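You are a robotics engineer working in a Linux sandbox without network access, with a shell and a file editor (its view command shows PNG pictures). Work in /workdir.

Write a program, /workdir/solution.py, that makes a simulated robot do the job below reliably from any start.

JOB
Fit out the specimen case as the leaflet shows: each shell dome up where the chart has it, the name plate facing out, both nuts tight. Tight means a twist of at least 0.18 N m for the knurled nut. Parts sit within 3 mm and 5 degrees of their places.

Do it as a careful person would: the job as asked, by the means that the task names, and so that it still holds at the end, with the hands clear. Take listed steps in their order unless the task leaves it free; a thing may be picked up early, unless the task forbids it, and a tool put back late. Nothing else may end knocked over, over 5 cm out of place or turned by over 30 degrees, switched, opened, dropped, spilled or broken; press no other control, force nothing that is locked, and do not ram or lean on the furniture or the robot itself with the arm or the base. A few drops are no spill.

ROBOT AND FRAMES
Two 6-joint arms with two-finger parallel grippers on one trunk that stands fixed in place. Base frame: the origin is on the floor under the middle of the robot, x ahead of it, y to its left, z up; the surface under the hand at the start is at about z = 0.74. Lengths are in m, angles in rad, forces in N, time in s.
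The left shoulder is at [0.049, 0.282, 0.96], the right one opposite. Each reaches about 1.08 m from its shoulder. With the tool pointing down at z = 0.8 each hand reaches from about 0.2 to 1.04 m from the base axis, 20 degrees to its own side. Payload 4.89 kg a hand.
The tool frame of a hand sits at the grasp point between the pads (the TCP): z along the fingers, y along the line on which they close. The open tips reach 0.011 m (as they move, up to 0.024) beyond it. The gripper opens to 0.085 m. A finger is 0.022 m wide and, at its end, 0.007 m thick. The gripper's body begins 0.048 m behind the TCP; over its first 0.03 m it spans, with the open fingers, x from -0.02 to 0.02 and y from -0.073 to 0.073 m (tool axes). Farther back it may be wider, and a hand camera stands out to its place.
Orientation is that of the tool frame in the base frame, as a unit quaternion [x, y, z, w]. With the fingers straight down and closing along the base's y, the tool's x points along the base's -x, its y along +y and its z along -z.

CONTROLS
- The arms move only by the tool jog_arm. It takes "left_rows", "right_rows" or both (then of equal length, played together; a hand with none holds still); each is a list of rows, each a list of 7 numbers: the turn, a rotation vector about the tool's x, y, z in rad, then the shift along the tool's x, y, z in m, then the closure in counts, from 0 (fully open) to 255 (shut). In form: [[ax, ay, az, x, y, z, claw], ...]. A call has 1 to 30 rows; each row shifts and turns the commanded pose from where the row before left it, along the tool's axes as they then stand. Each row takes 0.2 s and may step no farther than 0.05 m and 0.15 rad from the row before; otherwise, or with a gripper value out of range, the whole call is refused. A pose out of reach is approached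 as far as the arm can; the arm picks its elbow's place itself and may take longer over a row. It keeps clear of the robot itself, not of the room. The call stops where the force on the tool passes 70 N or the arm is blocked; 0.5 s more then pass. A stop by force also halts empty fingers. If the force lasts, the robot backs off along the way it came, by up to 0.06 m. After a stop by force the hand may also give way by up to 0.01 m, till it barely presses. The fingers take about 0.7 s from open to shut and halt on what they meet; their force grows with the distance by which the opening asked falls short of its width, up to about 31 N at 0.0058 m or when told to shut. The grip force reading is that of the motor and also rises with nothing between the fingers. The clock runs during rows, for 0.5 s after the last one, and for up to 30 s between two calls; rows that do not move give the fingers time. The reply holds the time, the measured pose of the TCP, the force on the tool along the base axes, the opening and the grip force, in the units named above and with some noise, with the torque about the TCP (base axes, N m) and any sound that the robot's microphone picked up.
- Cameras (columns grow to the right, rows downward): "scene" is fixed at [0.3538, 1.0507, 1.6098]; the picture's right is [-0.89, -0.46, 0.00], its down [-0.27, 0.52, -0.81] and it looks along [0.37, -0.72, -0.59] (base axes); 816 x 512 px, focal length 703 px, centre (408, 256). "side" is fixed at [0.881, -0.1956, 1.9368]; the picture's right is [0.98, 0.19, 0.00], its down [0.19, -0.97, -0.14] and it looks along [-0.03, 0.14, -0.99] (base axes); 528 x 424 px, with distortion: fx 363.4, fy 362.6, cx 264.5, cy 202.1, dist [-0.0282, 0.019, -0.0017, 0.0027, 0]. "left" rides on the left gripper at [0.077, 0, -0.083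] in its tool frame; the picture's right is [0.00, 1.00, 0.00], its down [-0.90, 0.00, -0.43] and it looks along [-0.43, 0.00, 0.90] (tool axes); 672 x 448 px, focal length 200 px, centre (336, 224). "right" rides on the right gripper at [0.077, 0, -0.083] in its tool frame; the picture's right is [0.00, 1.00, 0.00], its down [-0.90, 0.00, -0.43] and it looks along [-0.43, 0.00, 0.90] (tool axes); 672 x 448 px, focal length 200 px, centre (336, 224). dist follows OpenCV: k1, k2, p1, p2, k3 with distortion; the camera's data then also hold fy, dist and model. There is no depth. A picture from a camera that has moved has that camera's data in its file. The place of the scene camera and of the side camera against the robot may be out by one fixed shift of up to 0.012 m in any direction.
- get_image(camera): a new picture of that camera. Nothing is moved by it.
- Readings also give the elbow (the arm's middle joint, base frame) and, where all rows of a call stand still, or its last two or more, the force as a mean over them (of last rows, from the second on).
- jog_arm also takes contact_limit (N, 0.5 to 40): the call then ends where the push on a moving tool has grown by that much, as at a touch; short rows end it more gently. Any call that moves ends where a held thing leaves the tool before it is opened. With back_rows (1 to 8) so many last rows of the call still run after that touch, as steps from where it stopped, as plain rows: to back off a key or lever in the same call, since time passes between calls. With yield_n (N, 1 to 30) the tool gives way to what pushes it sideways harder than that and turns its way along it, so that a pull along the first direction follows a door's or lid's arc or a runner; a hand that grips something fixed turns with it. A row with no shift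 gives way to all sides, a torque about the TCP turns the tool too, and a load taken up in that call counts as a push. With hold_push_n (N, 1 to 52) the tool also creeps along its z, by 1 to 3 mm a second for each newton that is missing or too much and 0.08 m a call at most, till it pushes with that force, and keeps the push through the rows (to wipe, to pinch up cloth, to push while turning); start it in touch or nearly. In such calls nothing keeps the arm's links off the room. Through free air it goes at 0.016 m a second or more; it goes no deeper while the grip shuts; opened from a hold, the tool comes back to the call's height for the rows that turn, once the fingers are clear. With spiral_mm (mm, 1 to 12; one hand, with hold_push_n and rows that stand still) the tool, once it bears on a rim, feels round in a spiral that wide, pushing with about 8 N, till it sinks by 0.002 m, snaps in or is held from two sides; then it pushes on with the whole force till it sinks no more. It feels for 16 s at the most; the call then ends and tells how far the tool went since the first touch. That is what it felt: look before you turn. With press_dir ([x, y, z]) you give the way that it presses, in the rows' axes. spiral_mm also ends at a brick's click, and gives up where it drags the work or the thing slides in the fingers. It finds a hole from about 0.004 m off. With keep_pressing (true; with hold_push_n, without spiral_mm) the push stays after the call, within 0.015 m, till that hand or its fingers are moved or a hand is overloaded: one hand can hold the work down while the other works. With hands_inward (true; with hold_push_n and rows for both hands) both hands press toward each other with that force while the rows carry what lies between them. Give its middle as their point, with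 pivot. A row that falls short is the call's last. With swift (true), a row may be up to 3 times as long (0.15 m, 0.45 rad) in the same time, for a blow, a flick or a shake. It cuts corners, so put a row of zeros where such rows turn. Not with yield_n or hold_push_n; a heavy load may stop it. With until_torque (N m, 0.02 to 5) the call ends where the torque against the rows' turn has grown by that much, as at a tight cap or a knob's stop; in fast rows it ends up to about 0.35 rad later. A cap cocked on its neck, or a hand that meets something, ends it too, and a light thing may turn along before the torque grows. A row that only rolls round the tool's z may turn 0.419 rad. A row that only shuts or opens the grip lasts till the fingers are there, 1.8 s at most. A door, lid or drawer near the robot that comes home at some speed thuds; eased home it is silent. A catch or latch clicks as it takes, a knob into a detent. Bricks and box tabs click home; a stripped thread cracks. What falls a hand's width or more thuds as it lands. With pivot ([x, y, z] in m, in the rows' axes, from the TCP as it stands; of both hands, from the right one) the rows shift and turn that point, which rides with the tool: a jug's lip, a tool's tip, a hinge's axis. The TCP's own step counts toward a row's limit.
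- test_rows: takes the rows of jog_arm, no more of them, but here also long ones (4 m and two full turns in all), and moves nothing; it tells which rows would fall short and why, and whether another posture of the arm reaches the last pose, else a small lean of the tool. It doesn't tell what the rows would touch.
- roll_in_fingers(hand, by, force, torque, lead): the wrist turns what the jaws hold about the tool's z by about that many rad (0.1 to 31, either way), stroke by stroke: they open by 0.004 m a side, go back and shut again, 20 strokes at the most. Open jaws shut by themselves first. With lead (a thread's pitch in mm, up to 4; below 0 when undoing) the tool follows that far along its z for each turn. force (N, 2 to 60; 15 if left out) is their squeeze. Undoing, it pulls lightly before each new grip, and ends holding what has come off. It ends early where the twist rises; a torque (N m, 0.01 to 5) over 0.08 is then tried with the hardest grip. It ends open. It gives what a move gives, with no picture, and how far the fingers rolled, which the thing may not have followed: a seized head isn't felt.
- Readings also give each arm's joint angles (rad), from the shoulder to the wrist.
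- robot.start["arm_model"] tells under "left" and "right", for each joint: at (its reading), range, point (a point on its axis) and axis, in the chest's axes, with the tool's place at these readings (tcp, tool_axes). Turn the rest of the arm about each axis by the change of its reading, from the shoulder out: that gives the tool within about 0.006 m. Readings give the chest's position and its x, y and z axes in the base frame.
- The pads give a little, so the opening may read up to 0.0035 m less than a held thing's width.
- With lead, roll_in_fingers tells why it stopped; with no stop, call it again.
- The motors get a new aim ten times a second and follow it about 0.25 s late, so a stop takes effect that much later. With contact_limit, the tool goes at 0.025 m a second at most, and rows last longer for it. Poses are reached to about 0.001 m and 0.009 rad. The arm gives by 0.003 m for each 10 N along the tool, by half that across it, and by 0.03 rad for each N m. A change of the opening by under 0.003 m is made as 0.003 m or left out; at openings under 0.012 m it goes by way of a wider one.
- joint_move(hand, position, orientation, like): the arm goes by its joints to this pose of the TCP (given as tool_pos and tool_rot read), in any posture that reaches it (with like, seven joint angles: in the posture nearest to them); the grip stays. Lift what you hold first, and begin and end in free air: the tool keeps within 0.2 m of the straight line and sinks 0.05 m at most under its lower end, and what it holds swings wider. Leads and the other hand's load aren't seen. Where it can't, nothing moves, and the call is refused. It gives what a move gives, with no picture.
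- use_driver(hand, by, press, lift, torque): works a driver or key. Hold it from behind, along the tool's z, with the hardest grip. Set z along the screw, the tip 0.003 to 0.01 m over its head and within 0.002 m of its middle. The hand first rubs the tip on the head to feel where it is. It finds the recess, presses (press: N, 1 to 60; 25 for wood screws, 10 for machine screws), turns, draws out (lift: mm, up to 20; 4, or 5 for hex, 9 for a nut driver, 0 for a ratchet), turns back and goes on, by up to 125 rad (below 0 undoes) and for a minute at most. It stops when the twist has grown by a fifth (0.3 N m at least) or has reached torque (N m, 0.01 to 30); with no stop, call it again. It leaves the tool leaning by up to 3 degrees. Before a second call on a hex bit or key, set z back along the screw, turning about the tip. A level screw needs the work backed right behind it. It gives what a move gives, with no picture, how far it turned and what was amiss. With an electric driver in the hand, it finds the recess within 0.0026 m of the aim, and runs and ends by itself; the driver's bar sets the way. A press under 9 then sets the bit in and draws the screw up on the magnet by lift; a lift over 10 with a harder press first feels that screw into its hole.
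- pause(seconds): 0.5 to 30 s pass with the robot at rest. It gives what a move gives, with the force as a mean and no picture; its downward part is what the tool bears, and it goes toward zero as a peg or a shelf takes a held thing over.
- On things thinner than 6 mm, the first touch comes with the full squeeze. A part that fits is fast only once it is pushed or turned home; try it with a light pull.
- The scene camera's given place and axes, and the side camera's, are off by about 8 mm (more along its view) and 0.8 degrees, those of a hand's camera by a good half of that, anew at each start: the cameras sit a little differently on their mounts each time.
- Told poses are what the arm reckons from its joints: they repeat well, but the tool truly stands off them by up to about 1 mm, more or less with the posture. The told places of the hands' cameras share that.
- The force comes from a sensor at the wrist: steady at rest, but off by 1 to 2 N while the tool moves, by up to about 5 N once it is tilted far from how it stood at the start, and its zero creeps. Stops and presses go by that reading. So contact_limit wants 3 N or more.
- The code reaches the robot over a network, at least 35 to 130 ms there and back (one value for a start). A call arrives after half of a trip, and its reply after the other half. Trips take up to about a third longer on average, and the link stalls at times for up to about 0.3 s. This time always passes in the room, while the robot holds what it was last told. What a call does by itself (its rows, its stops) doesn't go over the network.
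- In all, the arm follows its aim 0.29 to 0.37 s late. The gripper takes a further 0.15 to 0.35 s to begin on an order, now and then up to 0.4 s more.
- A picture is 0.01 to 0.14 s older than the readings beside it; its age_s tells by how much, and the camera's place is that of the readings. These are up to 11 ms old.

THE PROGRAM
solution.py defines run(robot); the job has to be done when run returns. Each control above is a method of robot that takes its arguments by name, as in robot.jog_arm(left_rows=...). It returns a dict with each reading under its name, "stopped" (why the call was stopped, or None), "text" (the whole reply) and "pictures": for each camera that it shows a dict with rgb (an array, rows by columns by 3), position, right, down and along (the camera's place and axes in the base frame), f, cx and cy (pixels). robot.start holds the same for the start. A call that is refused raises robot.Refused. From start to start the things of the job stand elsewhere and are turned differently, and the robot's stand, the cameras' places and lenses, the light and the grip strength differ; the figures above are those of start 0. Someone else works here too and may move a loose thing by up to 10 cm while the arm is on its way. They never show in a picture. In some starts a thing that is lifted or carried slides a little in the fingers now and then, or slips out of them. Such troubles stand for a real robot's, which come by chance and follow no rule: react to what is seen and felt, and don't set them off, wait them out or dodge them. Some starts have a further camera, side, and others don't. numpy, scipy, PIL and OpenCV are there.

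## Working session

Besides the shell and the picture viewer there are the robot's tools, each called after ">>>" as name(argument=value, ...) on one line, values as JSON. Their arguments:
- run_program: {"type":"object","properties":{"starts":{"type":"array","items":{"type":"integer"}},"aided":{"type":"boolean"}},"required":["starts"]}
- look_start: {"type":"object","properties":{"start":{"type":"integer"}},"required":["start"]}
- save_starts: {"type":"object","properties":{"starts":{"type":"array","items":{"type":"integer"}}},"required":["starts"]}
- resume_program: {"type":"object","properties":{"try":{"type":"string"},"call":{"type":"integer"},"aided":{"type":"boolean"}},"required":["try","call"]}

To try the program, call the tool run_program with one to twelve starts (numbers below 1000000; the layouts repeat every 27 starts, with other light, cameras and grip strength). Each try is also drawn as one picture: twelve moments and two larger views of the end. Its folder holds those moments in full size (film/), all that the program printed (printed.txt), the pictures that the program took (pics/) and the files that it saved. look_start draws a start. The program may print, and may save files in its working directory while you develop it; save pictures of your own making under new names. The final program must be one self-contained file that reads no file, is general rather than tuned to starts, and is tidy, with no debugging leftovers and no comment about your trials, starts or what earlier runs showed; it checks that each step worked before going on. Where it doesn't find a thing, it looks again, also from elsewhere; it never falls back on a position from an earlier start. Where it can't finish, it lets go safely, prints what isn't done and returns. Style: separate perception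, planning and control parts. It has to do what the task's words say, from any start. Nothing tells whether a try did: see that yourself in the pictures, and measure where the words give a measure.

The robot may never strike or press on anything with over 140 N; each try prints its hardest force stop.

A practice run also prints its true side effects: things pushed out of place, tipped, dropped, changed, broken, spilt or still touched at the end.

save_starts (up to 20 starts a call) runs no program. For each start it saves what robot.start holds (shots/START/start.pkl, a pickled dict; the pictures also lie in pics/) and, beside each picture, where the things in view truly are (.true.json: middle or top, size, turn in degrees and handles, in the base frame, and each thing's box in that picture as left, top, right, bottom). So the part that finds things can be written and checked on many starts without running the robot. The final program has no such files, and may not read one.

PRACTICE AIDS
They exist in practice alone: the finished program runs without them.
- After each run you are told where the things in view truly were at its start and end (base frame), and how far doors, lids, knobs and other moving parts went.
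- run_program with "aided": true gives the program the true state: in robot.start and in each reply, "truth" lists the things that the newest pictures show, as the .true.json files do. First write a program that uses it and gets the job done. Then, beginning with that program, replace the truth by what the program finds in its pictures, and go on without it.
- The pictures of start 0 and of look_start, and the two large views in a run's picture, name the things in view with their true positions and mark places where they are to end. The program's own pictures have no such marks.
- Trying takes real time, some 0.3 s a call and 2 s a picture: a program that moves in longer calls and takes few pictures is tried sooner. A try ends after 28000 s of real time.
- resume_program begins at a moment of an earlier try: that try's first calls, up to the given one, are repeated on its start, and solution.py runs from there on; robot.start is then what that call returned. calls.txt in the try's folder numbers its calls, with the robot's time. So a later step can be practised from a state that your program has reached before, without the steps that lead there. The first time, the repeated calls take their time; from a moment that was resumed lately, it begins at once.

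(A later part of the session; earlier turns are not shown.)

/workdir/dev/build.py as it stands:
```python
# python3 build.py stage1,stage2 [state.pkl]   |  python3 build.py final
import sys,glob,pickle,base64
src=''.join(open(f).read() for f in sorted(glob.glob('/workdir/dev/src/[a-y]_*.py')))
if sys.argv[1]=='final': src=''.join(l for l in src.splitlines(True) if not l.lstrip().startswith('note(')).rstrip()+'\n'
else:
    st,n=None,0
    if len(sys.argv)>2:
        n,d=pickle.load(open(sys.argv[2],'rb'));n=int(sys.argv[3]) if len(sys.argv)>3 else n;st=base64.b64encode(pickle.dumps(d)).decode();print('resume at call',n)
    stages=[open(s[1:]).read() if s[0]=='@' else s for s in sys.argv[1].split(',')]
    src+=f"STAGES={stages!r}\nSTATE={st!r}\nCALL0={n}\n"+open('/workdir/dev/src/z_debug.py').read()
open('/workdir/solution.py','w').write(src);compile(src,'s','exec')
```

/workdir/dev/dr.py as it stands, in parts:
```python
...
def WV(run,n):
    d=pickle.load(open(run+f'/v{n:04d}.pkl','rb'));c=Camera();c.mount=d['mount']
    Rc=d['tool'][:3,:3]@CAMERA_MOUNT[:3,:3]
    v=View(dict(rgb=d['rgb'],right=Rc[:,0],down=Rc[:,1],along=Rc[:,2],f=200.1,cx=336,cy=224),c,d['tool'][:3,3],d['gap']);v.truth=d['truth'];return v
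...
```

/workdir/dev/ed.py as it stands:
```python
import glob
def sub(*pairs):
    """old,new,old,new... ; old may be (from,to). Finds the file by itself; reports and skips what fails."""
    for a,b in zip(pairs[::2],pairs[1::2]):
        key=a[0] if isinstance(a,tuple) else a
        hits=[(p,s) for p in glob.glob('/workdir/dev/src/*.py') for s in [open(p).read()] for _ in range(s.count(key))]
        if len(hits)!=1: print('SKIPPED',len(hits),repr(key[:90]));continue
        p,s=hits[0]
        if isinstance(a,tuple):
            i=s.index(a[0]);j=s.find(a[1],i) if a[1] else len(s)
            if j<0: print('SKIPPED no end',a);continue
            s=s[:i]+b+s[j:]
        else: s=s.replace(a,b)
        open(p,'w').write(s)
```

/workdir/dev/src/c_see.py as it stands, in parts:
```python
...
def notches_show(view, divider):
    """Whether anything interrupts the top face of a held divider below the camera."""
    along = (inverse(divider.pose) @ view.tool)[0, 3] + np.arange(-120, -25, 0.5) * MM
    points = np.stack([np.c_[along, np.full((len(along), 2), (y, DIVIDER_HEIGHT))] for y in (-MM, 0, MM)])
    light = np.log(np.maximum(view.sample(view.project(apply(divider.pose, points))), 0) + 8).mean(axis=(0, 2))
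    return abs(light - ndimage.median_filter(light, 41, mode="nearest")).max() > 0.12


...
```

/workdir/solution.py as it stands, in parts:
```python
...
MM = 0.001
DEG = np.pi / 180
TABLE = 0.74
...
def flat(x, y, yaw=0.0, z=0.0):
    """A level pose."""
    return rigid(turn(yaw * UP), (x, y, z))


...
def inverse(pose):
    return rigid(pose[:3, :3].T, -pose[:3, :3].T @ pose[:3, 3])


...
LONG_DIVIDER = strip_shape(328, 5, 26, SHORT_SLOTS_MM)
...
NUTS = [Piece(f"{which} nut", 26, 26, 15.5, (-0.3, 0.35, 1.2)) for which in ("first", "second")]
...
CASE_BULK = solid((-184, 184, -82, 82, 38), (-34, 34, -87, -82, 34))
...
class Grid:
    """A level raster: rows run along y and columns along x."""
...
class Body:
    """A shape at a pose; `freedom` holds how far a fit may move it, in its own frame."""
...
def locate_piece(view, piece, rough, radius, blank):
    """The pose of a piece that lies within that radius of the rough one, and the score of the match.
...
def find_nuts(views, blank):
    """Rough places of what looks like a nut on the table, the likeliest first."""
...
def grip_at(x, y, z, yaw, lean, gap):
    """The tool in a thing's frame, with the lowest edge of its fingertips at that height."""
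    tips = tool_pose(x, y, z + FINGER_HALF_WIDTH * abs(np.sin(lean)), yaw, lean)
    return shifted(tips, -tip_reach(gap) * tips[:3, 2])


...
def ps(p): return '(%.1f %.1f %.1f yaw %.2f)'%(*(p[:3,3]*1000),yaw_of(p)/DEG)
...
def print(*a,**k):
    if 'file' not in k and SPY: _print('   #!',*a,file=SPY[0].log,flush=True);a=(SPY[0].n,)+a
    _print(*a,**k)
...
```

```bash
cd /workdir/dev; python3 - <<'E'
from ed import sub
sub('Grid((0.67, -0.6), (0.9, 0.54), 0.01)','Grid((0.67, -0.57), (0.9, 0.54), 0.01)')
E
OMP_NUM_THREADS=1 python3 - <<'E'
from dr import *
for run,n,p in (('039_start253',720,(653.5,-265)),('039_start253',832,(653.5,-265)),('039_start253',781,(790,-422)),('039_start255',501,None)):
    v=WV('/workdir/runs/'+run,n)
    rough=flat(p[0]*MM,p[1]*MM,0,TABLE) if p else flat(*v.pose[:2,3],0,.748)
    for r in (.02,.11):
        pose,s=locate_piece(v,NUTS[0],rough,r,[]);print(run,n,r,ps(pose),round(s,2))
v=WV('/workdir/runs/040_start247',162);print(notches_show(v,Body(LONG_DIVIDER,v.tool@inverse(grip_at(.012,0,9*MM,0,0,5*MM)))))
v=WV('/workdir/runs/040_start247',259);print(notches_show(v,Body(LONG_DIVIDER,v.tool@inverse(grip_at(.017,0,9*MM,0,0,5*MM)))))
print([ps(p) for p in find_nuts([WV('/workdir/runs/039_start253',n) for n in (733,735,737)],[Body(CASE_BULK,flat(.7,.066,-87.6*DEG,TABLE))])])
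E
cp -r src src_040; python3 build.py final; python3 lint.py; wc ../solution.py; grep -n "note\|SPY\|self.true\|checkpoint" ../solution.py
```

```text
039_start253 720 0.02 (653.1 -265.4 740.0 yaw 0.00) 1.07
039_start253 720 0.11 (653.1 -265.4 740.0 yaw 0.00) 1.07
039_start253 832 0.02 (653.6 -264.9 740.0 yaw 0.00) 1.1
039_start253 832 0.11 (653.6 -264.9 740.0 yaw 0.00) 1.1
039_start253 781 0.02 (774.0 -363.6 740.0 yaw 0.00) -0.09
039_start253 781 0.11 (847.2 -344.6 740.0 yaw 0.00) 0.18
039_start255 501 0.02 (820.8 -404.4 748.0 yaw 0.00) 0.63
039_start255 501 0.11 (820.8 -404.2 748.0 yaw 0.00) 0.65
False
True
['(653.5 -265.0 740.0 yaw 0.00)', '(790.0 -422.5 740.0 yaw 0.00)', '(889.0 -344.5 740.0 yaw 0.00)', '(847.0 -343.0 740.0 yaw 0.00)']
UNDEFINED set()
2419 lines
  2418  14341 116838 ../solution.py
```

```bash
cd /workdir/dev; python3 - <<'E'
from ed import sub
sub('match + 0.35 * (distance','match + 0.3 * (distance')
E
rm -rf src_040; cp -r src src_040; python3 build.py final; python3 lint.py
```

```text
UNDEFINED set()
2419 lines
```

>>> run_program(starts=[259,260,261,262,263,264,265,266,267,269,270,271])

```text
start 259: the program ran to its end; ended at 1380 s after 529 calls; force stops 0; side effects: none; picture: runs/041_start259/film.png
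truly, at the start (base frame, m): specimen case middle [0.927, -0.065, 0.767], turned -95.0 degrees; long divider middle [0.82, -0.337, 0.761], turned 2.0 degrees; short divider middle [0.944, -0.437, 0.761], turned -88.0 degrees; short divider middle [0.902, -0.439, 0.761], turned -88.0 degrees; short divider middle [0.86, -0.44, 0.761], turned -88.0 degrees; short divider middle [0.818, -0.442, 0.761], turned -88.0 degrees; name plate middle [0.754, -0.444, 0.762], turned -88.0 degrees; fan scallop middle [0.701, 0.142, 0.746], turned -103.0 degrees; young paua middle [0.862, 0.237, 0.747], turned -32.0 degrees; rock mussel middle [0.703, 0.263, 0.747], turned 54.0 degrees; ribbed cockle middle [0.657, 0.201, 0.748], turned 177.0 degrees; sea urchin middle [0.672, 0.334, 0.75], turned 19.0 degrees; spotted cowrie middle [0.64, 0.273, 0.75], turned 110.0 degrees; turban snail middle [0.619, 0.124, 0.752], turned -162.0 degrees; violet snail middle [0.801, 0.377, 0.75], turned 56.0 degrees; cushion star middle [0.786, 0.258, 0.746], turned -81.0 degrees
truly, at the end (base frame, m): specimen case middle [0.925, -0.066, 0.767], turned -97.0 degrees; long divider middle [0.929, -0.066, 0.761], turned 83.0 degrees; short divider middle [0.916, -0.163, 0.761], turned -7.0 degrees; short divider middle [0.925, -0.099, 0.761], turned -7.0 degrees; short divider middle [0.933, -0.034, 0.761], turned -7.0 degrees; short divider middle [0.941, 0.03, 0.761], turned -7.0 degrees; name plate middle [0.848, -0.056, 0.762], turned -97.0 degrees; fan scallop middle [0.981, 0.058, 0.754], turned -61.0 degrees; young paua middle [0.972, -0.007, 0.755], turned -98.0 degrees; rock mussel middle [0.964, -0.071, 0.755], turned 82.0 degrees; ribbed cockle middle [0.955, -0.135, 0.756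], turned -141.0 degrees; sea urchin middle [0.948, -0.201, 0.758], turned 25.0 degrees; spotted cowrie middle [0.91, 0.067, 0.757], turned 82.0 degrees; turban snail middle [0.902, 0.003, 0.76], turned -121.0 degrees; violet snail middle [0.893, -0.062, 0.758], turned 97.0 degrees; cushion star middle [0.886, -0.128, 0.754], turned -76.0 degrees
placing the wedge clam: the left hand was stopped in row 11 (left hand): the held thing left the tool; the commanded pose is now the measured one
placing the wedge clam: the fingers met something beside the wedge clam
placing the cushion star: the left hand missed its grip
first nut: the right hand was stopped in row 5 (right hand): the held thing left the tool; the commanded pose is now the measured one
The case is fitted out.

start 260: the program ran to its end; ended at 1340 s after 499 calls; force stops 0; side effects: none; picture: runs/041_start260/film.png
truly, at the start (base frame, m): specimen case middle [0.932, -0.119, 0.767], turned -90.0 degrees; long divider middle [0.83, -0.361, 0.761], turned -9.0 degrees; short divider middle [0.932, -0.484, 0.761], turned -99.0 degrees; short divider middle [0.89, -0.477, 0.761], turned -99.0 degrees; short divider middle [0.849, -0.47, 0.761], turned -99.0 degrees; short divider middle [0.807, -0.463, 0.761], turned -99.0 degrees; name plate middle [0.744, -0.453, 0.762], turned -99.0 degrees; fan scallop middle [0.68, 0.153, 0.746], turned -100.0 degrees; young paua middle [0.788, 0.146, 0.747], turned 135.0 degrees; rock mussel middle [0.861, 0.29, 0.747], turned -57.0 degrees; ribbed cockle middle [0.815, 0.374, 0.748], turned -87.0 degrees; sea urchin middle [0.959, 0.426, 0.75], turned -27.0 degrees; spotted cowrie middle [0.981, 0.314, 0.75], turned -80.0 degrees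; turban snail middle [0.761, 0.211, 0.752], turned -100.0 degrees; violet snail middle [0.667, 0.253, 0.75], turned -25.0 degrees; cushion star middle [0.933, 0.192, 0.746], turned 103.0 degrees
truly, at the end (base frame, m): specimen case middle [0.932, -0.119, 0.767], turned -89.0 degrees; long divider middle [0.935, -0.118, 0.761], turned 91.0 degrees; short divider middle [0.936, -0.216, 0.761], turned 1.0 degrees; short divider middle [0.935, -0.151, 0.761], turned 1.0 degrees; short divider middle [0.935, -0.086, 0.761], turned 1.0 degrees; short divider middle [0.934, -0.021, 0.761], turned 1.0 degrees; name plate middle [0.854, -0.119, 0.762], turned -90.0 degrees; fan scallop middle [0.969, 0.012, 0.754], turned -51.0 degrees; young paua middle [0.971, -0.053, 0.755], turned 90.0 degrees; rock mussel middle [0.972, -0.119, 0.755], turned -88.0 degrees; ribbed cockle middle [0.973, -0.182, 0.756], turned -38.0 degrees; sea urchin middle [0.974, -0.249, 0.758], turned 23.0 degrees; spotted cowrie middle [0.898, 0.011, 0.757], turned -89.0 degrees; turban snail middle [0.899, -0.055, 0.76], turned -127.0 degrees; violet snail middle [0.9, -0.119, 0.758], turned 25.0 degrees; cushion star middle [0.899, -0.183, 0.754], turned 139.0 degrees
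The case is fitted out.

start 261: the program ran to its end; ended at 1411 s after 504 calls; force stops 0; side effects: none; picture: runs/041_start261/film.png
truly, at the start (base frame, m): specimen case middle [0.914, -0.042, 0.767], turned -84.0 degrees; long divider middle [0.831, -0.283, 0.761], turned -8.0 degrees; short divider middle [0.937, -0.403, 0.761], turned -98.0 degrees; short divider middle [0.895, -0.397, 0.761], turned -98.0 degrees; short divider middle [0.853, -0.392, 0.761], turned -98.0 degrees; short divider middle [0.812, -0.386, 0.761], turned -98.0 degrees; name plate middle [0.748, -0.378, 0.762], turned -98.0 degrees; fan scallop middle [0.766, 0.354, 0.746], turned -164.0 degrees; young paua middle [0.951, 0.43, 0.747], turned 112.0 degrees; rock mussel middle [0.771, 0.27, 0.747], turned 81.0 degrees; ribbed cockle middle [0.87, 0.23, 0.748], turned 81.0 degrees; sea urchin middle [0.653, 0.208, 0.75], turned 150.0 degrees; spotted cowrie middle [0.742, 0.182, 0.75], turned 12.0 degrees; turban snail middle [0.646, 0.451, 0.752], turned 130.0 degrees; violet snail middle [0.872, 0.358, 0.75], turned -79.0 degrees; cushion star middle [0.978, 0.24, 0.746], turned -99.0 degrees
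truly, at the end (base frame, m): specimen case middle [0.913, -0.042, 0.767], turned -84.0 degrees; long divider middle [0.916, -0.042, 0.761], turned 96.0 degrees; short divider middle [0.927, -0.139, 0.761], turned 6.0 degrees; short divider middle [0.919, -0.074, 0.761], turned 6.0 degrees; short divider middle [0.912, -0.009, 0.761], turned 6.0 degrees; short divider middle [0.905, 0.055, 0.761], turned 6.0 degrees; name plate middle [0.835, -0.051, 0.762], turned -84.0 degrees; fan scallop middle [0.937, 0.09, 0.754], turned 149.0 degrees; young paua middle [0.944, 0.027, 0.755], turned 95.0 degrees; rock mussel middle [0.951, -0.037, 0.755], turned 96.0 degrees; ribbed cockle middle [0.959, -0.102, 0.756], turned 38.0 degrees; sea urchin middle [0.966, -0.167, 0.758], turned 107.0 degrees; spotted cowrie middle [0.866, 0.084, 0.757], turned 95.0 degrees; turban snail middle [0.873, 0.019, 0.76], turned 87.0 degrees; violet snail middle [0.88, -0.046, 0.758], turned -122.0 degrees; cushion star middle [0.889, -0.112, 0.754], turned -35.0 degrees
placing the wedge clam: the left hand was stopped in row 19 (left hand): the held thing left the tool; the commanded pose is now the measured one
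placing the fan scallop: the left hand missed its grip
The case is fitted out.

start 262: the program ran to its end; ended at 1389 s after 504 calls; force stops 0; side effects: none; picture: runs/041_start262/film.png
truly, at the start (base frame, m): specimen case middle [0.936, -0.078, 0.767], turned -89.0 degrees; long divider middle [0.808, -0.339, 0.761], turned -10.0 degrees; short divider middle [0.909, -0.462, 0.761], turned -100.0 degrees; short divider middle [0.868, -0.455, 0.761], turned -100.0 degrees; short divider middle [0.826, -0.448, 0.761], turned -100.0 degrees; short divider middle [0.785, -0.441, 0.761], turned -100.0 degrees; name plate middle [0.722, -0.43, 0.762], turned -100.0 degrees; fan scallop middle [0.834, 0.335, 0.746], turned 107.0 degrees; young paua middle [0.831, 0.183, 0.747], turned -56.0 degrees; rock mussel middle [0.671, 0.214, 0.747], turned 148.0 degrees; ribbed cockle middle [0.969, 0.267, 0.748], turned -96.0 degrees; sea urchin middle [0.922, 0.171, 0.75], turned -70.0 degrees; spotted cowrie middle [0.683, 0.14, 0.75], turned -89.0 degrees; turban snail middle [0.657, 0.282, 0.752], turned -120.0 degrees; violet snail middle [0.736, 0.208, 0.75], turned 160.0 degrees; cushion star middle [0.833, 0.27, 0.746], turned 23.0 degrees
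truly, at the end (base frame, m): specimen case middle [0.935, -0.079, 0.767], turned -89.0 degrees; long divider middle [0.938, -0.078, 0.761], turned 92.0 degrees; short divider middle [0.941, -0.176, 0.761], turned 1.0 degrees; short divider middle [0.939, -0.111, 0.761], turned 2.0 degrees; short divider middle [0.937, -0.046, 0.761], turned 1.0 degrees; short divider middle [0.936, 0.019, 0.761], turned 1.0 degrees; name plate middle [0.857, -0.08, 0.762], turned -88.0 degrees; fan scallop middle [0.97, 0.052, 0.754], turned 158.0 degrees; young paua middle [0.972, -0.013, 0.755], turned -87.0 degrees; rock mussel middle [0.974, -0.077, 0.755], turned 92.0 degrees; ribbed cockle middle [0.976, -0.142, 0.756], turned -46.0 degrees; sea urchin middle [0.977, -0.207, 0.758], turned -19.0 degrees; spotted cowrie middle [0.899, 0.051, 0.757], turned -86.0 degrees; turban snail middle [0.901, -0.014, 0.76], turned -129.0 degrees; violet snail middle [0.903, -0.079, 0.758], turned -149.0 degrees; cushion star middle [0.906, -0.143, 0.754], turned 7.0 degrees
The case is fitted out.

start 263: the program ran to its end; ended at 1343 s after 481 calls; force stops 0; side effects: none; picture: runs/041_start263/film.png
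truly, at the start (base frame, m): specimen case middle [0.914, -0.041, 0.767], turned -86.0 degrees; long divider middle [0.832, -0.27, 0.761], turned -2.0 degrees; short divider middle [0.949, -0.379, 0.761], turned -92.0 degrees; short divider middle [0.907, -0.377, 0.761], turned -92.0 degrees; short divider middle [0.865, -0.376, 0.761], turned -92.0 degrees; short divider middle [0.823, -0.375, 0.761], turned -92.0 degrees; name plate middle [0.759, -0.373, 0.762], turned -92.0 degrees; fan scallop middle [0.942, 0.215, 0.746], turned -131.0 degrees; young paua middle [0.769, 0.256, 0.747], turned 2.0 degrees; rock mussel middle [1.071, 0.461, 0.747], turned 57.0 degrees; ribbed cockle middle [0.7, 0.315, 0.748], turned -10.0 degrees; sea urchin middle [0.684, 0.42, 0.75], turned 178.0 degrees; spotted cowrie middle [0.781, 0.18, 0.75], turned -85.0 degrees; turban snail middle [0.713, 0.201, 0.752], turned -3.0 degrees; violet snail middle [0.658, 0.253, 0.75], turned 58.0 degrees; cushion star middle [0.639, 0.353, 0.746], turned 20.0 degrees
truly, at the end (base frame, m): specimen case middle [0.913, -0.041, 0.767], turned -87.0 degrees; long divider middle [0.916, -0.04, 0.761], turned 93.0 degrees; short divider middle [0.921, -0.138, 0.761], turned 3.0 degrees; short divider middle [0.917, -0.073, 0.761], turned 3.0 degrees; short divider middle [0.914, -0.008, 0.761], turned 3.0 degrees; short divider middle [0.91, 0.057, 0.761], turned 3.0 degrees; name plate middle [0.834, -0.045, 0.762], turned -87.0 degrees; fan scallop middle [0.943, 0.091, 0.754], turned -175.0 degrees; young paua middle [0.947, 0.027, 0.755], turned -86.0 degrees; rock mussel middle [0.951, -0.038, 0.755], turned 93.0 degrees; ribbed cockle middle [0.955, -0.104, 0.756], turned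 -56.0 degrees; sea urchin middle [0.96, -0.168, 0.758], turned 132.0 degrees; spotted cowrie middle [0.874, 0.087, 0.757], turned -86.0 degrees; turban snail middle [0.877, 0.022, 0.76], turned -50.0 degrees; violet snail middle [0.88, -0.043, 0.758], turned 12.0 degrees; cushion star middle [0.886, -0.109, 0.754], turned -28.0 degrees
The case is fitted out.

start 264: the program ran to its end; ended at 1323 s after 501 calls; force stops 0; side effects: none; picture: runs/041_start264/film.png
truly, at the start (base frame, m): specimen case middle [0.911, -0.058, 0.767], turned -95.0 degrees; long divider middle [0.83, -0.341, 0.761], turned -3.0 degrees; short divider middle [0.945, -0.451, 0.761], turned -93.0 degrees; short divider middle [0.903, -0.449, 0.761], turned -93.0 degrees; short divider middle [0.861, -0.447, 0.761], turned -93.0 degrees; short divider middle [0.819, -0.445, 0.761], turned -93.0 degrees; name plate middle [0.755, -0.442, 0.762], turned -93.0 degrees; fan scallop middle [0.64, 0.356, 0.746], turned -120.0 degrees; young paua middle [0.936, 0.419, 0.747], turned 163.0 degrees; rock mussel middle [0.961, 0.186, 0.747], turned -59.0 degrees; ribbed cockle middle [0.984, 0.329, 0.748], turned -173.0 degrees; sea urchin middle [0.902, 0.188, 0.75], turned 89.0 degrees; spotted cowrie middle [0.705, 0.221, 0.75], turned 52.0 degrees; turban snail middle [0.849, 0.243, 0.752], turned -71.0 degrees; violet snail middle [0.884, 0.338, 0.75], turned -127.0 degrees; cushion star middle [0.737, 0.3, 0.746], turned 145.0 degrees
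truly, at the end (base frame, m): specimen case middle [0.911, -0.058, 0.767], turned -95.0 degrees; long divider middle [0.915, -0.058, 0.761], turned 85.0 degrees; short divider middle [0.905, -0.155, 0.761], turned -5.0 degrees; short divider middle [0.912, -0.09, 0.761], turned -5.0 degrees; short divider middle [0.917, -0.025, 0.761], turned -5.0 degrees; short divider middle [0.924, 0.039, 0.761], turned -5.0 degrees; name plate middle [0.834, -0.051, 0.762], turned -95.0 degrees; fan scallop middle [0.963, 0.068, 0.754], turned -75.0 degrees; young paua middle [0.957, 0.002, 0.755], turned 84.0 degrees; rock mussel middle [0.952, -0.063, 0.755], turned -95.0 degrees; ribbed cockle middle [0.945, -0.126, 0.756], turned -123.0 degrees; sea urchin middle [0.938, -0.191, 0.758], turned 35.0 degrees; spotted cowrie middle [0.893, 0.075, 0.757], turned 85.0 degrees; turban snail middle [0.887, 0.009, 0.76], turned -124.0 degrees; violet snail middle [0.88, -0.055, 0.758], turned 179.0 degrees; cushion star middle [0.873, -0.118, 0.754], turned 107.0 degrees
placing the rock mussel: the left hand was stopped in row 7 (left hand): the held thing left the tool; the commanded pose is now the measured one
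The case is fitted out.

start 265: the program ran to its end; ended at 1141 s after 588 calls; force stops 0; side effects: none; picture: runs/041_start265/film.png
truly, at the start (base frame, m): specimen case middle [0.912, -0.004, 0.767], turned -95.0 degrees; long divider middle [0.838, -0.292, 0.761], turned -5.0 degrees; short divider middle [0.948, -0.408, 0.761], turned -95.0 degrees; short divider middle [0.907, -0.404, 0.761], turned -95.0 degrees; short divider middle [0.865, -0.4, 0.761], turned -95.0 degrees; short divider middle [0.823, -0.396, 0.761], turned -95.0 degrees; name plate middle [0.759, -0.391, 0.762], turned -95.0 degrees; fan scallop middle [0.944, 0.456, 0.746], turned -71.0 degrees; young paua middle [0.706, 0.182, 0.747], turned -22.0 degrees; rock mussel middle [0.693, 0.305, 0.747], turned -24.0 degrees; ribbed cockle middle [0.993, 0.264, 0.748], turned 180.0 degrees; sea urchin middle [0.787, 0.24, 0.75], turned 70.0 degrees; spotted cowrie middle [0.791, 0.323, 0.75], turned 16.0 degrees; turban snail middle [0.617, 0.255, 0.752], turned -2.0 degrees; violet snail middle [1.054, 0.274, 0.75], turned -147.0 degrees; cushion star middle [0.742, 0.477, 0.746], turned -84.0 degrees
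truly, at the end (base frame, m): specimen case middle [0.703, -0.059, 0.767], turned -88.0 degrees; long divider middle [0.706, -0.059, 0.761], turned 92.0 degrees; short divider middle [0.71, -0.157, 0.761], turned 2.0 degrees; short divider middle [0.707, -0.091, 0.761], turned 2.0 degrees; short divider middle [0.706, -0.026, 0.761], turned 2.0 degrees; short divider middle [0.703, 0.039, 0.761], turned 2.0 degrees; name plate middle [0.759, -0.391, 0.762], turned -95.0 degrees; fan scallop middle [0.738, 0.07, 0.754], turned -118.0 degrees; young paua middle [0.749, -0.189, 0.755], turned -11.0 degrees; rock mussel middle [0.743, -0.058, 0.755], turned -87.0 degrees; ribbed cockle middle [0.745, -0.123, 0.756], turned 143.0 degrees; sea urchin middle [0.741, 0.149, 0.75], turned 72.0 degrees; spotted cowrie middle [0.798, 0.08, 0.749], turned 110.0 degrees; turban snail middle [0.669, 0.005, 0.76], turned -48.0 degrees; violet snail middle [0.671, -0.061, 0.758], turned 165.0 degrees; cushion star middle [0.675, -0.126, 0.754], turned -40.0 degrees
placing the spotted cowrie: the left hand was stopped in row 28 (left hand): the held thing left the tool; the commanded pose is now the measured one
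placing the spotted cowrie: the spotted cowrie is not where it was
placing the sea urchin: the fingers met something beside the sea urchin
placing the young paua: the young paua is not where it was
placing the young paua: the young paua wasn't found
placing the spotted cowrie: the fingers met something beside the spotted cowrie
placing the spotted cowrie: the spotted cowrie is not where it was
placing the young paua: the young paua wasn't found
placing the young paua: the young paua wasn't found
placing the spotted cowrie: the spotted cowrie is not where it was
placing the spotted cowrie: the spotted cowrie is not where it was
placing the young paua: the young paua wasn't found
placing the young paua: the young paua wasn't found
Not done: placing the spotted cowrie, placing the young paua. Not begun: the name plate, checking the shells, the lid, bringing the studs within reach, the nuts, putting the case back.

start 266: the program ran to its end; ended at 509 s after 220 calls; force stops 0; side effects: none; picture: runs/041_start266/film.png
truly, at the start (base frame, m): specimen case middle [0.919, -0.053, 0.767], turned -94.0 degrees; long divider middle [0.822, -0.298, 0.761], turned 2.0 degrees; short divider middle [0.946, -0.397, 0.761], turned -88.0 degrees; short divider middle [0.904, -0.399, 0.761], turned -88.0 degrees; short divider middle [0.862, -0.401, 0.761], turned -88.0 degrees; short divider middle [0.82, -0.403, 0.761], turned -88.0 degrees; name plate middle [0.756, -0.406, 0.762], turned -88.0 degrees; fan scallop middle [0.839, 0.464, 0.746], turned 69.0 degrees; young paua middle [0.645, 0.182, 0.747], turned -54.0 degrees; rock mussel middle [0.964, 0.313, 0.747], turned -81.0 degrees; ribbed cockle middle [0.715, 0.375, 0.748], turned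 67.0 degrees; sea urchin middle [0.765, 0.24, 0.75], turned 1.0 degrees; spotted cowrie middle [0.92, 0.371, 0.75], turned -89.0 degrees; turban snail middle [0.649, 0.269, 0.752], turned -19.0 degrees; violet snail middle [0.898, 0.214, 0.75], turned 154.0 degrees; cushion star middle [0.961, 0.199, 0.746], turned 100.0 degrees
truly, at the end (base frame, m): specimen case middle [0.713, -0.06, 0.767], turned -94.0 degrees; long divider middle [0.716, -0.06, 0.761], turned 86.0 degrees; short divider middle [0.947, -0.398, 0.761], turned -87.0 degrees; short divider middle [0.905, -0.4, 0.761], turned -87.0 degrees; short divider middle [0.765, -0.264, 0.742], turned 3.0 degrees; short divider middle [0.722, 0.037, 0.761], turned -4.0 degrees; name plate middle [0.757, -0.406, 0.762], turned -87.0 degrees; fan scallop middle [0.839, 0.464, 0.746], turned 69.0 degrees; young paua middle [0.645, 0.182, 0.747], turned -54.0 degrees; rock mussel middle [0.964, 0.313, 0.747], turned -81.0 degrees; ribbed cockle middle [0.715, 0.375, 0.748], turned 67.0 degrees; sea urchin middle [0.765, 0.24, 0.75], turned 1.0 degrees; spotted cowrie middle [0.92, 0.371, 0.75], turned -89.0 degrees; turban snail middle [0.649, 0.269, 0.752], turned -19.0 degrees; violet snail middle [0.898, 0.214, 0.75], turned 154.0 degrees; cushion star middle [0.961, 0.199, 0.746], turned 100.0 degrees
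short divider 2: the right hand was stopped in row 16 (right hand): the held thing left the tool; the commanded pose is now the measured one
short divider 2: the right hand missed its grip
short divider 2: the right hand missed its grip
short divider 2: the fingers found no room beside a fallen part
short divider 2: the fingers found no room beside a fallen part
short divider 2: the fingers found no room beside a fallen part
Not done: short divider 2. Not begun: short divider 3, short divider 4, the shells, the name plate, checking the shells, the lid, bringing the studs within reach, the nuts, putting the case back.

start 267: the program ran to its end; ended at 1270 s after 468 calls; force stops 0; side effects: none; picture: runs/041_start267/film.png
truly, at the start (base frame, m): specimen case middle [0.905, -0.06, 0.767], turned -90.0 degrees; long divider middle [0.786, -0.292, 0.761], turned 6.0 degrees; short divider middle [0.917, -0.384, 0.761], turned -84.0 degrees; short divider middle [0.875, -0.389, 0.761], turned -84.0 degrees; short divider middle [0.833, -0.393, 0.761], turned -84.0 degrees; short divider middle [0.792, -0.397, 0.761], turned -84.0 degrees; name plate middle [0.728, -0.404, 0.762], turned -84.0 degrees; fan scallop middle [0.991, 0.266, 0.746], turned -112.0 degrees; young paua middle [1.006, 0.191, 0.747], turned 115.0 degrees; rock mussel middle [0.815, 0.431, 0.747], turned 164.0 degrees; ribbed cockle middle [0.939, 0.336, 0.748], turned -132.0 degrees; sea urchin middle [0.785, 0.373, 0.75], turned 94.0 degrees; spotted cowrie middle [0.787, 0.307, 0.75], turned 144.0 degrees; turban snail middle [0.805, 0.193, 0.752], turned 123.0 degrees; violet snail middle [0.909, 0.175, 0.75], turned -6.0 degrees; cushion star middle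 [0.621, 0.204, 0.746], turned 90.0 degrees
truly, at the end (base frame, m): specimen case middle [0.906, -0.06, 0.767], turned -90.0 degrees; long divider middle [0.909, -0.06, 0.761], turned 90.0 degrees; short divider middle [0.909, -0.157, 0.761], turned 0.0 degrees; short divider middle [0.909, -0.092, 0.761], turned 0.0 degrees; short divider middle [0.909, -0.027, 0.761], turned 0.0 degrees; short divider middle [0.909, 0.037, 0.761], turned 0.0 degrees; name plate middle [0.827, -0.06, 0.762], turned -90.0 degrees; fan scallop middle [0.945, 0.07, 0.754], turned -68.0 degrees; young paua middle [0.945, 0.005, 0.755], turned 87.0 degrees; rock mussel middle [0.946, -0.061, 0.755], turned 91.0 degrees; ribbed cockle middle [0.945, -0.124, 0.756], turned -83.0 degrees; sea urchin middle [0.945, -0.191, 0.758], turned 143.0 degrees; spotted cowrie middle [0.874, 0.069, 0.757], turned 92.0 degrees; turban snail middle [0.874, 0.004, 0.76], turned 172.0 degrees; violet snail middle [0.874, -0.059, 0.758], turned 44.0 degrees; cushion star middle [0.871, -0.125, 0.754], turned 139.0 degrees
The case is fitted out.

start 269: the program ran to its end; ended at 1240 s after 443 calls; force stops 0; side effects: none; picture: runs/041_start269/film.png
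truly, at the start (base frame, m): specimen case middle [0.936, -0.01, 0.767], turned -88.0 degrees; long divider middle [0.788, -0.252, 0.761], turned 3.0 degrees; short divider middle [0.914, -0.351, 0.761], turned -87.0 degrees; short divider middle [0.872, -0.353, 0.761], turned -87.0 degrees; short divider middle [0.83, -0.355, 0.761], turned -87.0 degrees; short divider middle [0.788, -0.357, 0.761], turned -87.0 degrees; name plate middle [0.724, -0.361, 0.762], turned -87.0 degrees; fan scallop middle [0.815, 0.44, 0.746], turned 0.0 degrees; young paua middle [0.986, 0.304, 0.747], turned 97.0 degrees; rock mussel middle [0.675, 0.394, 0.747], turned 167.0 degrees; ribbed cockle middle [0.88, 0.5, 0.748], turned -172.0 degrees; sea urchin middle [0.948, 0.488, 0.75], turned -128.0 degrees; spotted cowrie middle [0.818, 0.313, 0.75], turned -15.0 degrees; turban snail middle [0.655, 0.262, 0.752], turned -8.0 degrees; violet snail middle [0.906, 0.378, 0.75], turned -32.0 degrees; cushion star middle [0.906, 0.291, 0.746], turned -69.0 degrees
truly, at the end (base frame, m): specimen case middle [0.936, -0.01, 0.767], turned -87.0 degrees; long divider middle [0.939, -0.01, 0.761], turned 93.0 degrees; short divider middle [0.945, -0.107, 0.761], turned 3.0 degrees; short divider middle [0.941, -0.042, 0.761], turned 3.0 degrees; short divider middle [0.937, 0.023, 0.761], turned 3.0 degrees; short divider middle [0.933, 0.088, 0.761], turned 3.0 degrees; name plate middle [0.857, -0.015, 0.762], turned -87.0 degrees; fan scallop middle [0.966, 0.123, 0.754], turned 52.0 degrees; young paua middle [0.97, 0.058, 0.755], turned 91.0 degrees; rock mussel middle [0.974, -0.007, 0.755], turned 94.0 degrees; ribbed cockle middle [0.979, -0.072, 0.756], turned -120.0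 degrees; sea urchin middle [0.982, -0.137, 0.758], turned -76.0 degrees; spotted cowrie middle [0.896, 0.117, 0.757], turned -84.0 degrees; turban snail middle [0.9, 0.052, 0.76], turned 44.0 degrees; violet snail middle [0.905, -0.012, 0.758], turned 21.0 degrees; cushion star middle [0.908, -0.079, 0.754], turned -100.0 degrees
The case is fitted out.

start 270: the program ran to its end; ended at 1692 s after 637 calls; force stops 0; side effects: none; picture: runs/041_start270/film.png
truly, at the start (base frame, m): specimen case middle [0.901, -0.05, 0.767], turned -90.0 degrees; long divider middle [0.812, -0.284, 0.761], turned -5.0 degrees; short divider middle [0.922, -0.4, 0.761], turned -95.0 degrees; short divider middle [0.88, -0.396, 0.761], turned -95.0 degrees; short divider middle [0.838, -0.392, 0.761], turned -95.0 degrees; short divider middle [0.796, -0.388, 0.761], turned -95.0 degrees; name plate middle [0.733, -0.382, 0.762], turned -95.0 degrees; fan scallop middle [0.645, 0.409, 0.746], turned -157.0 degrees; young paua middle [0.854, 0.272, 0.747], turned -160.0 degrees; rock mussel middle [0.808, 0.39, 0.747], turned 52.0 degrees; ribbed cockle middle [0.879, 0.18, 0.748], turned 41.0 degrees; sea urchin middle [0.781, 0.246, 0.75], turned 57.0 degrees; spotted cowrie middle [0.654, 0.238, 0.75], turned 173.0 degrees; turban snail middle [0.712, 0.423, 0.752], turned 104.0 degrees; violet snail middle [0.688, 0.299, 0.75], turned -143.0 degrees; cushion star middle [0.914, 0.395, 0.746], turned 99.0 degrees
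truly, at the end (base frame, m): specimen case middle [0.9, -0.049, 0.767], turned -90.0 degrees; long divider middle [0.903, -0.049, 0.761], turned 90.0 degrees; short divider middle [0.903, -0.146, 0.761], turned 0.0 degrees; short divider middle [0.903, -0.082, 0.761], turned 0.0 degrees; short divider middle [0.903, -0.017, 0.761], turned 0.0 degrees; short divider middle [0.902, 0.048, 0.761], turned 0.0 degrees; name plate middle [0.821, -0.049, 0.762], turned -90.0 degrees; fan scallop middle [0.938, 0.08, 0.754], turned 154.0 degrees; young paua middle [0.939, 0.015, 0.755], turned -91.0 degrees; rock mussel middle [0.939, -0.05, 0.755], turned 91.0 degrees; ribbed cockle middle [0.939, -0.114, 0.756], turned -8.0 degrees; sea urchin middle [0.939, -0.179, 0.758], turned 8.0 degrees; spotted cowrie middle [0.868, 0.079, 0.757], turned 91.0 degrees; turban snail middle [0.869, 0.017, 0.76], turned 10.0 degrees; violet snail middle [0.869, -0.049, 0.758], turned -122.0 degrees; cushion star middle [0.867, -0.114, 0.754], turned 140.0 degrees
case: the right hand was stopped in row 6 (right hand): the held thing left the tool; the commanded pose is now the measured one
long divider: the right hand was stopped in row 8 (right hand): the held thing left the tool; the commanded pose is now the measured one
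long divider: the right hand missed its grip
long divider: the fingers found no room beside a fallen part
long divider: the fingers found no room beside a fallen part
long divider: the fingers found no room beside a fallen part
short divider 1: a divider didn't go down into its slots
placing the turban snail: the left hand was stopped in row 28 (left hand): the held thing left the tool; the commanded pose is now the measured one
The case is fitted out.

start 271: the program ran to its end; ended at 1400 s after 526 calls; force stops 0; side effects: none; picture: runs/041_start271/film.png
truly, at the start (base frame, m): specimen case middle [0.901, -0.15, 0.767], turned -90.0 degrees; long divider middle [0.84, -0.397, 0.761], turned 6.0 degrees; short divider middle [0.97, -0.488, 0.761], turned -84.0 degrees; short divider middle [0.928, -0.493, 0.761], turned -84.0 degrees; short divider middle [0.887, -0.497, 0.761], turned -84.0 degrees; short divider middle [0.845, -0.502, 0.761], turned -84.0 degrees; name plate middle [0.781, -0.509, 0.762], turned -84.0 degrees; fan scallop middle [0.996, 0.308, 0.746], turned -157.0 degrees; young paua middle [0.992, 0.1, 0.747], turned -123.0 degrees; rock mussel middle [0.871, 0.379, 0.747], turned 152.0 degrees; ribbed cockle middle [0.846, 0.278, 0.748], turned -149.0 degrees; sea urchin middle [0.928, 0.115, 0.75], turned 93.0 degrees; spotted cowrie middle [0.744, 0.13, 0.75], turned 136.0 degrees; turban snail middle [0.738, 0.292, 0.752], turned 6.0 degrees; violet snail middle [1.038, -0.055, 0.75], turned 86.0 degrees; cushion star middle [0.835, 0.152, 0.746], turned -178.0 degrees
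truly, at the end (base frame, m): specimen case middle [0.901, -0.15, 0.767], turned -91.0 degrees; long divider middle [0.904, -0.149, 0.761], turned 89.0 degrees; short divider middle [0.902, -0.247, 0.761], turned -1.0 degrees; short divider middle [0.903, -0.182, 0.761], turned -1.0 degrees; short divider middle [0.904, -0.117, 0.761], turned -1.0 degrees; short divider middle [0.905, -0.052, 0.761], turned -1.0 degrees; name plate middle [0.822, -0.149, 0.762], turned -91.0 degrees; fan scallop middle [0.94, -0.022, 0.754], turned 159.0 degrees; young paua middle [0.94, -0.086, 0.755], turned -89.0 degrees; rock mussel middle [0.941, -0.15, 0.755], turned 87.0 degrees; ribbed cockle middle [0.939, -0.215, 0.756], turned 161.0 degrees; sea urchin middle [0.939, -0.28, 0.758], turned 48.0 degrees; spotted cowrie middle [0.871, -0.018, 0.757], turned 90.0 degrees; turban snail middle [0.869, -0.083, 0.76], turned -44.0 degrees; violet snail middle [0.87, -0.149, 0.758], turned 36.0 degrees; cushion star middle [0.866, -0.214, 0.754], turned 148.0 degrees
The case is fitted out.
```

```bash
cd /workdir; ls runs | tail -20; cat runs/041_start265/printed.txt; echo ------; cat runs/041_start266/printed.txt; wc -l dev/src/*
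```

```text
039_start252
039_start253
039_start254
039_start255
039_start256
039_start257
039_start258
040_start247
041_start259
041_start260
041_start261
041_start262
041_start263
041_start264
041_start265
041_start266
041_start267
041_start269
041_start270
041_start271
placing the spotted cowrie: the left hand was stopped in row 28 (left hand): the held thing left the tool; the commanded pose is now the measured one
placing the spotted cowrie: the spotted cowrie is not where it was
placing the sea urchin: the fingers met something beside the sea urchin
placing the young paua: the young paua is not where it was
placing the young paua: the young paua wasn't found
placing the spotted cowrie: the fingers met something beside the spotted cowrie
placing the spotted cowrie: the spotted cowrie is not where it was
placing the young paua: the young paua wasn't found
placing the young paua: the young paua wasn't found
placing the spotted cowrie: the spotted cowrie is not where it was
placing the spotted cowrie: the spotted cowrie is not where it was
placing the young paua: the young paua wasn't found
placing the young paua: the young paua wasn't found
Not done: placing the spotted cowrie, placing the young paua. Not begun: the name plate, checking the shells, the lid, bringing the studs within reach, the nuts, putting the case back.
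------
short divider 2: the right hand was stopped in row 16 (right hand): the held thing left the tool; the commanded pose is now the measured one
short divider 2: the right hand missed its grip
short divider 2: the right hand missed its grip
short divider 2: the fingers found no room beside a fallen part
short divider 2: the fingers found no room beside a fallen part
short divider 2: the fingers found no room beside a fallen part
Not done: short divider 2. Not begun: short divider 3, short divider 4, the shells, the name plate, checking the shells, the lid, bringing the studs within reach, the nuts, putting the case back.
    87 dev/src/a_base.py
   187 dev/src/b_things.py
   422 dev/src/c_see.py
   228 dev/src/d_shells.py
    89 dev/src/d_tumbled.py
   418 dev/src/e_plan.py
   146 dev/src/f_ctl.py
   873 dev/src/g_job.py
    91 dev/src/z_debug.py
  2541 total
```

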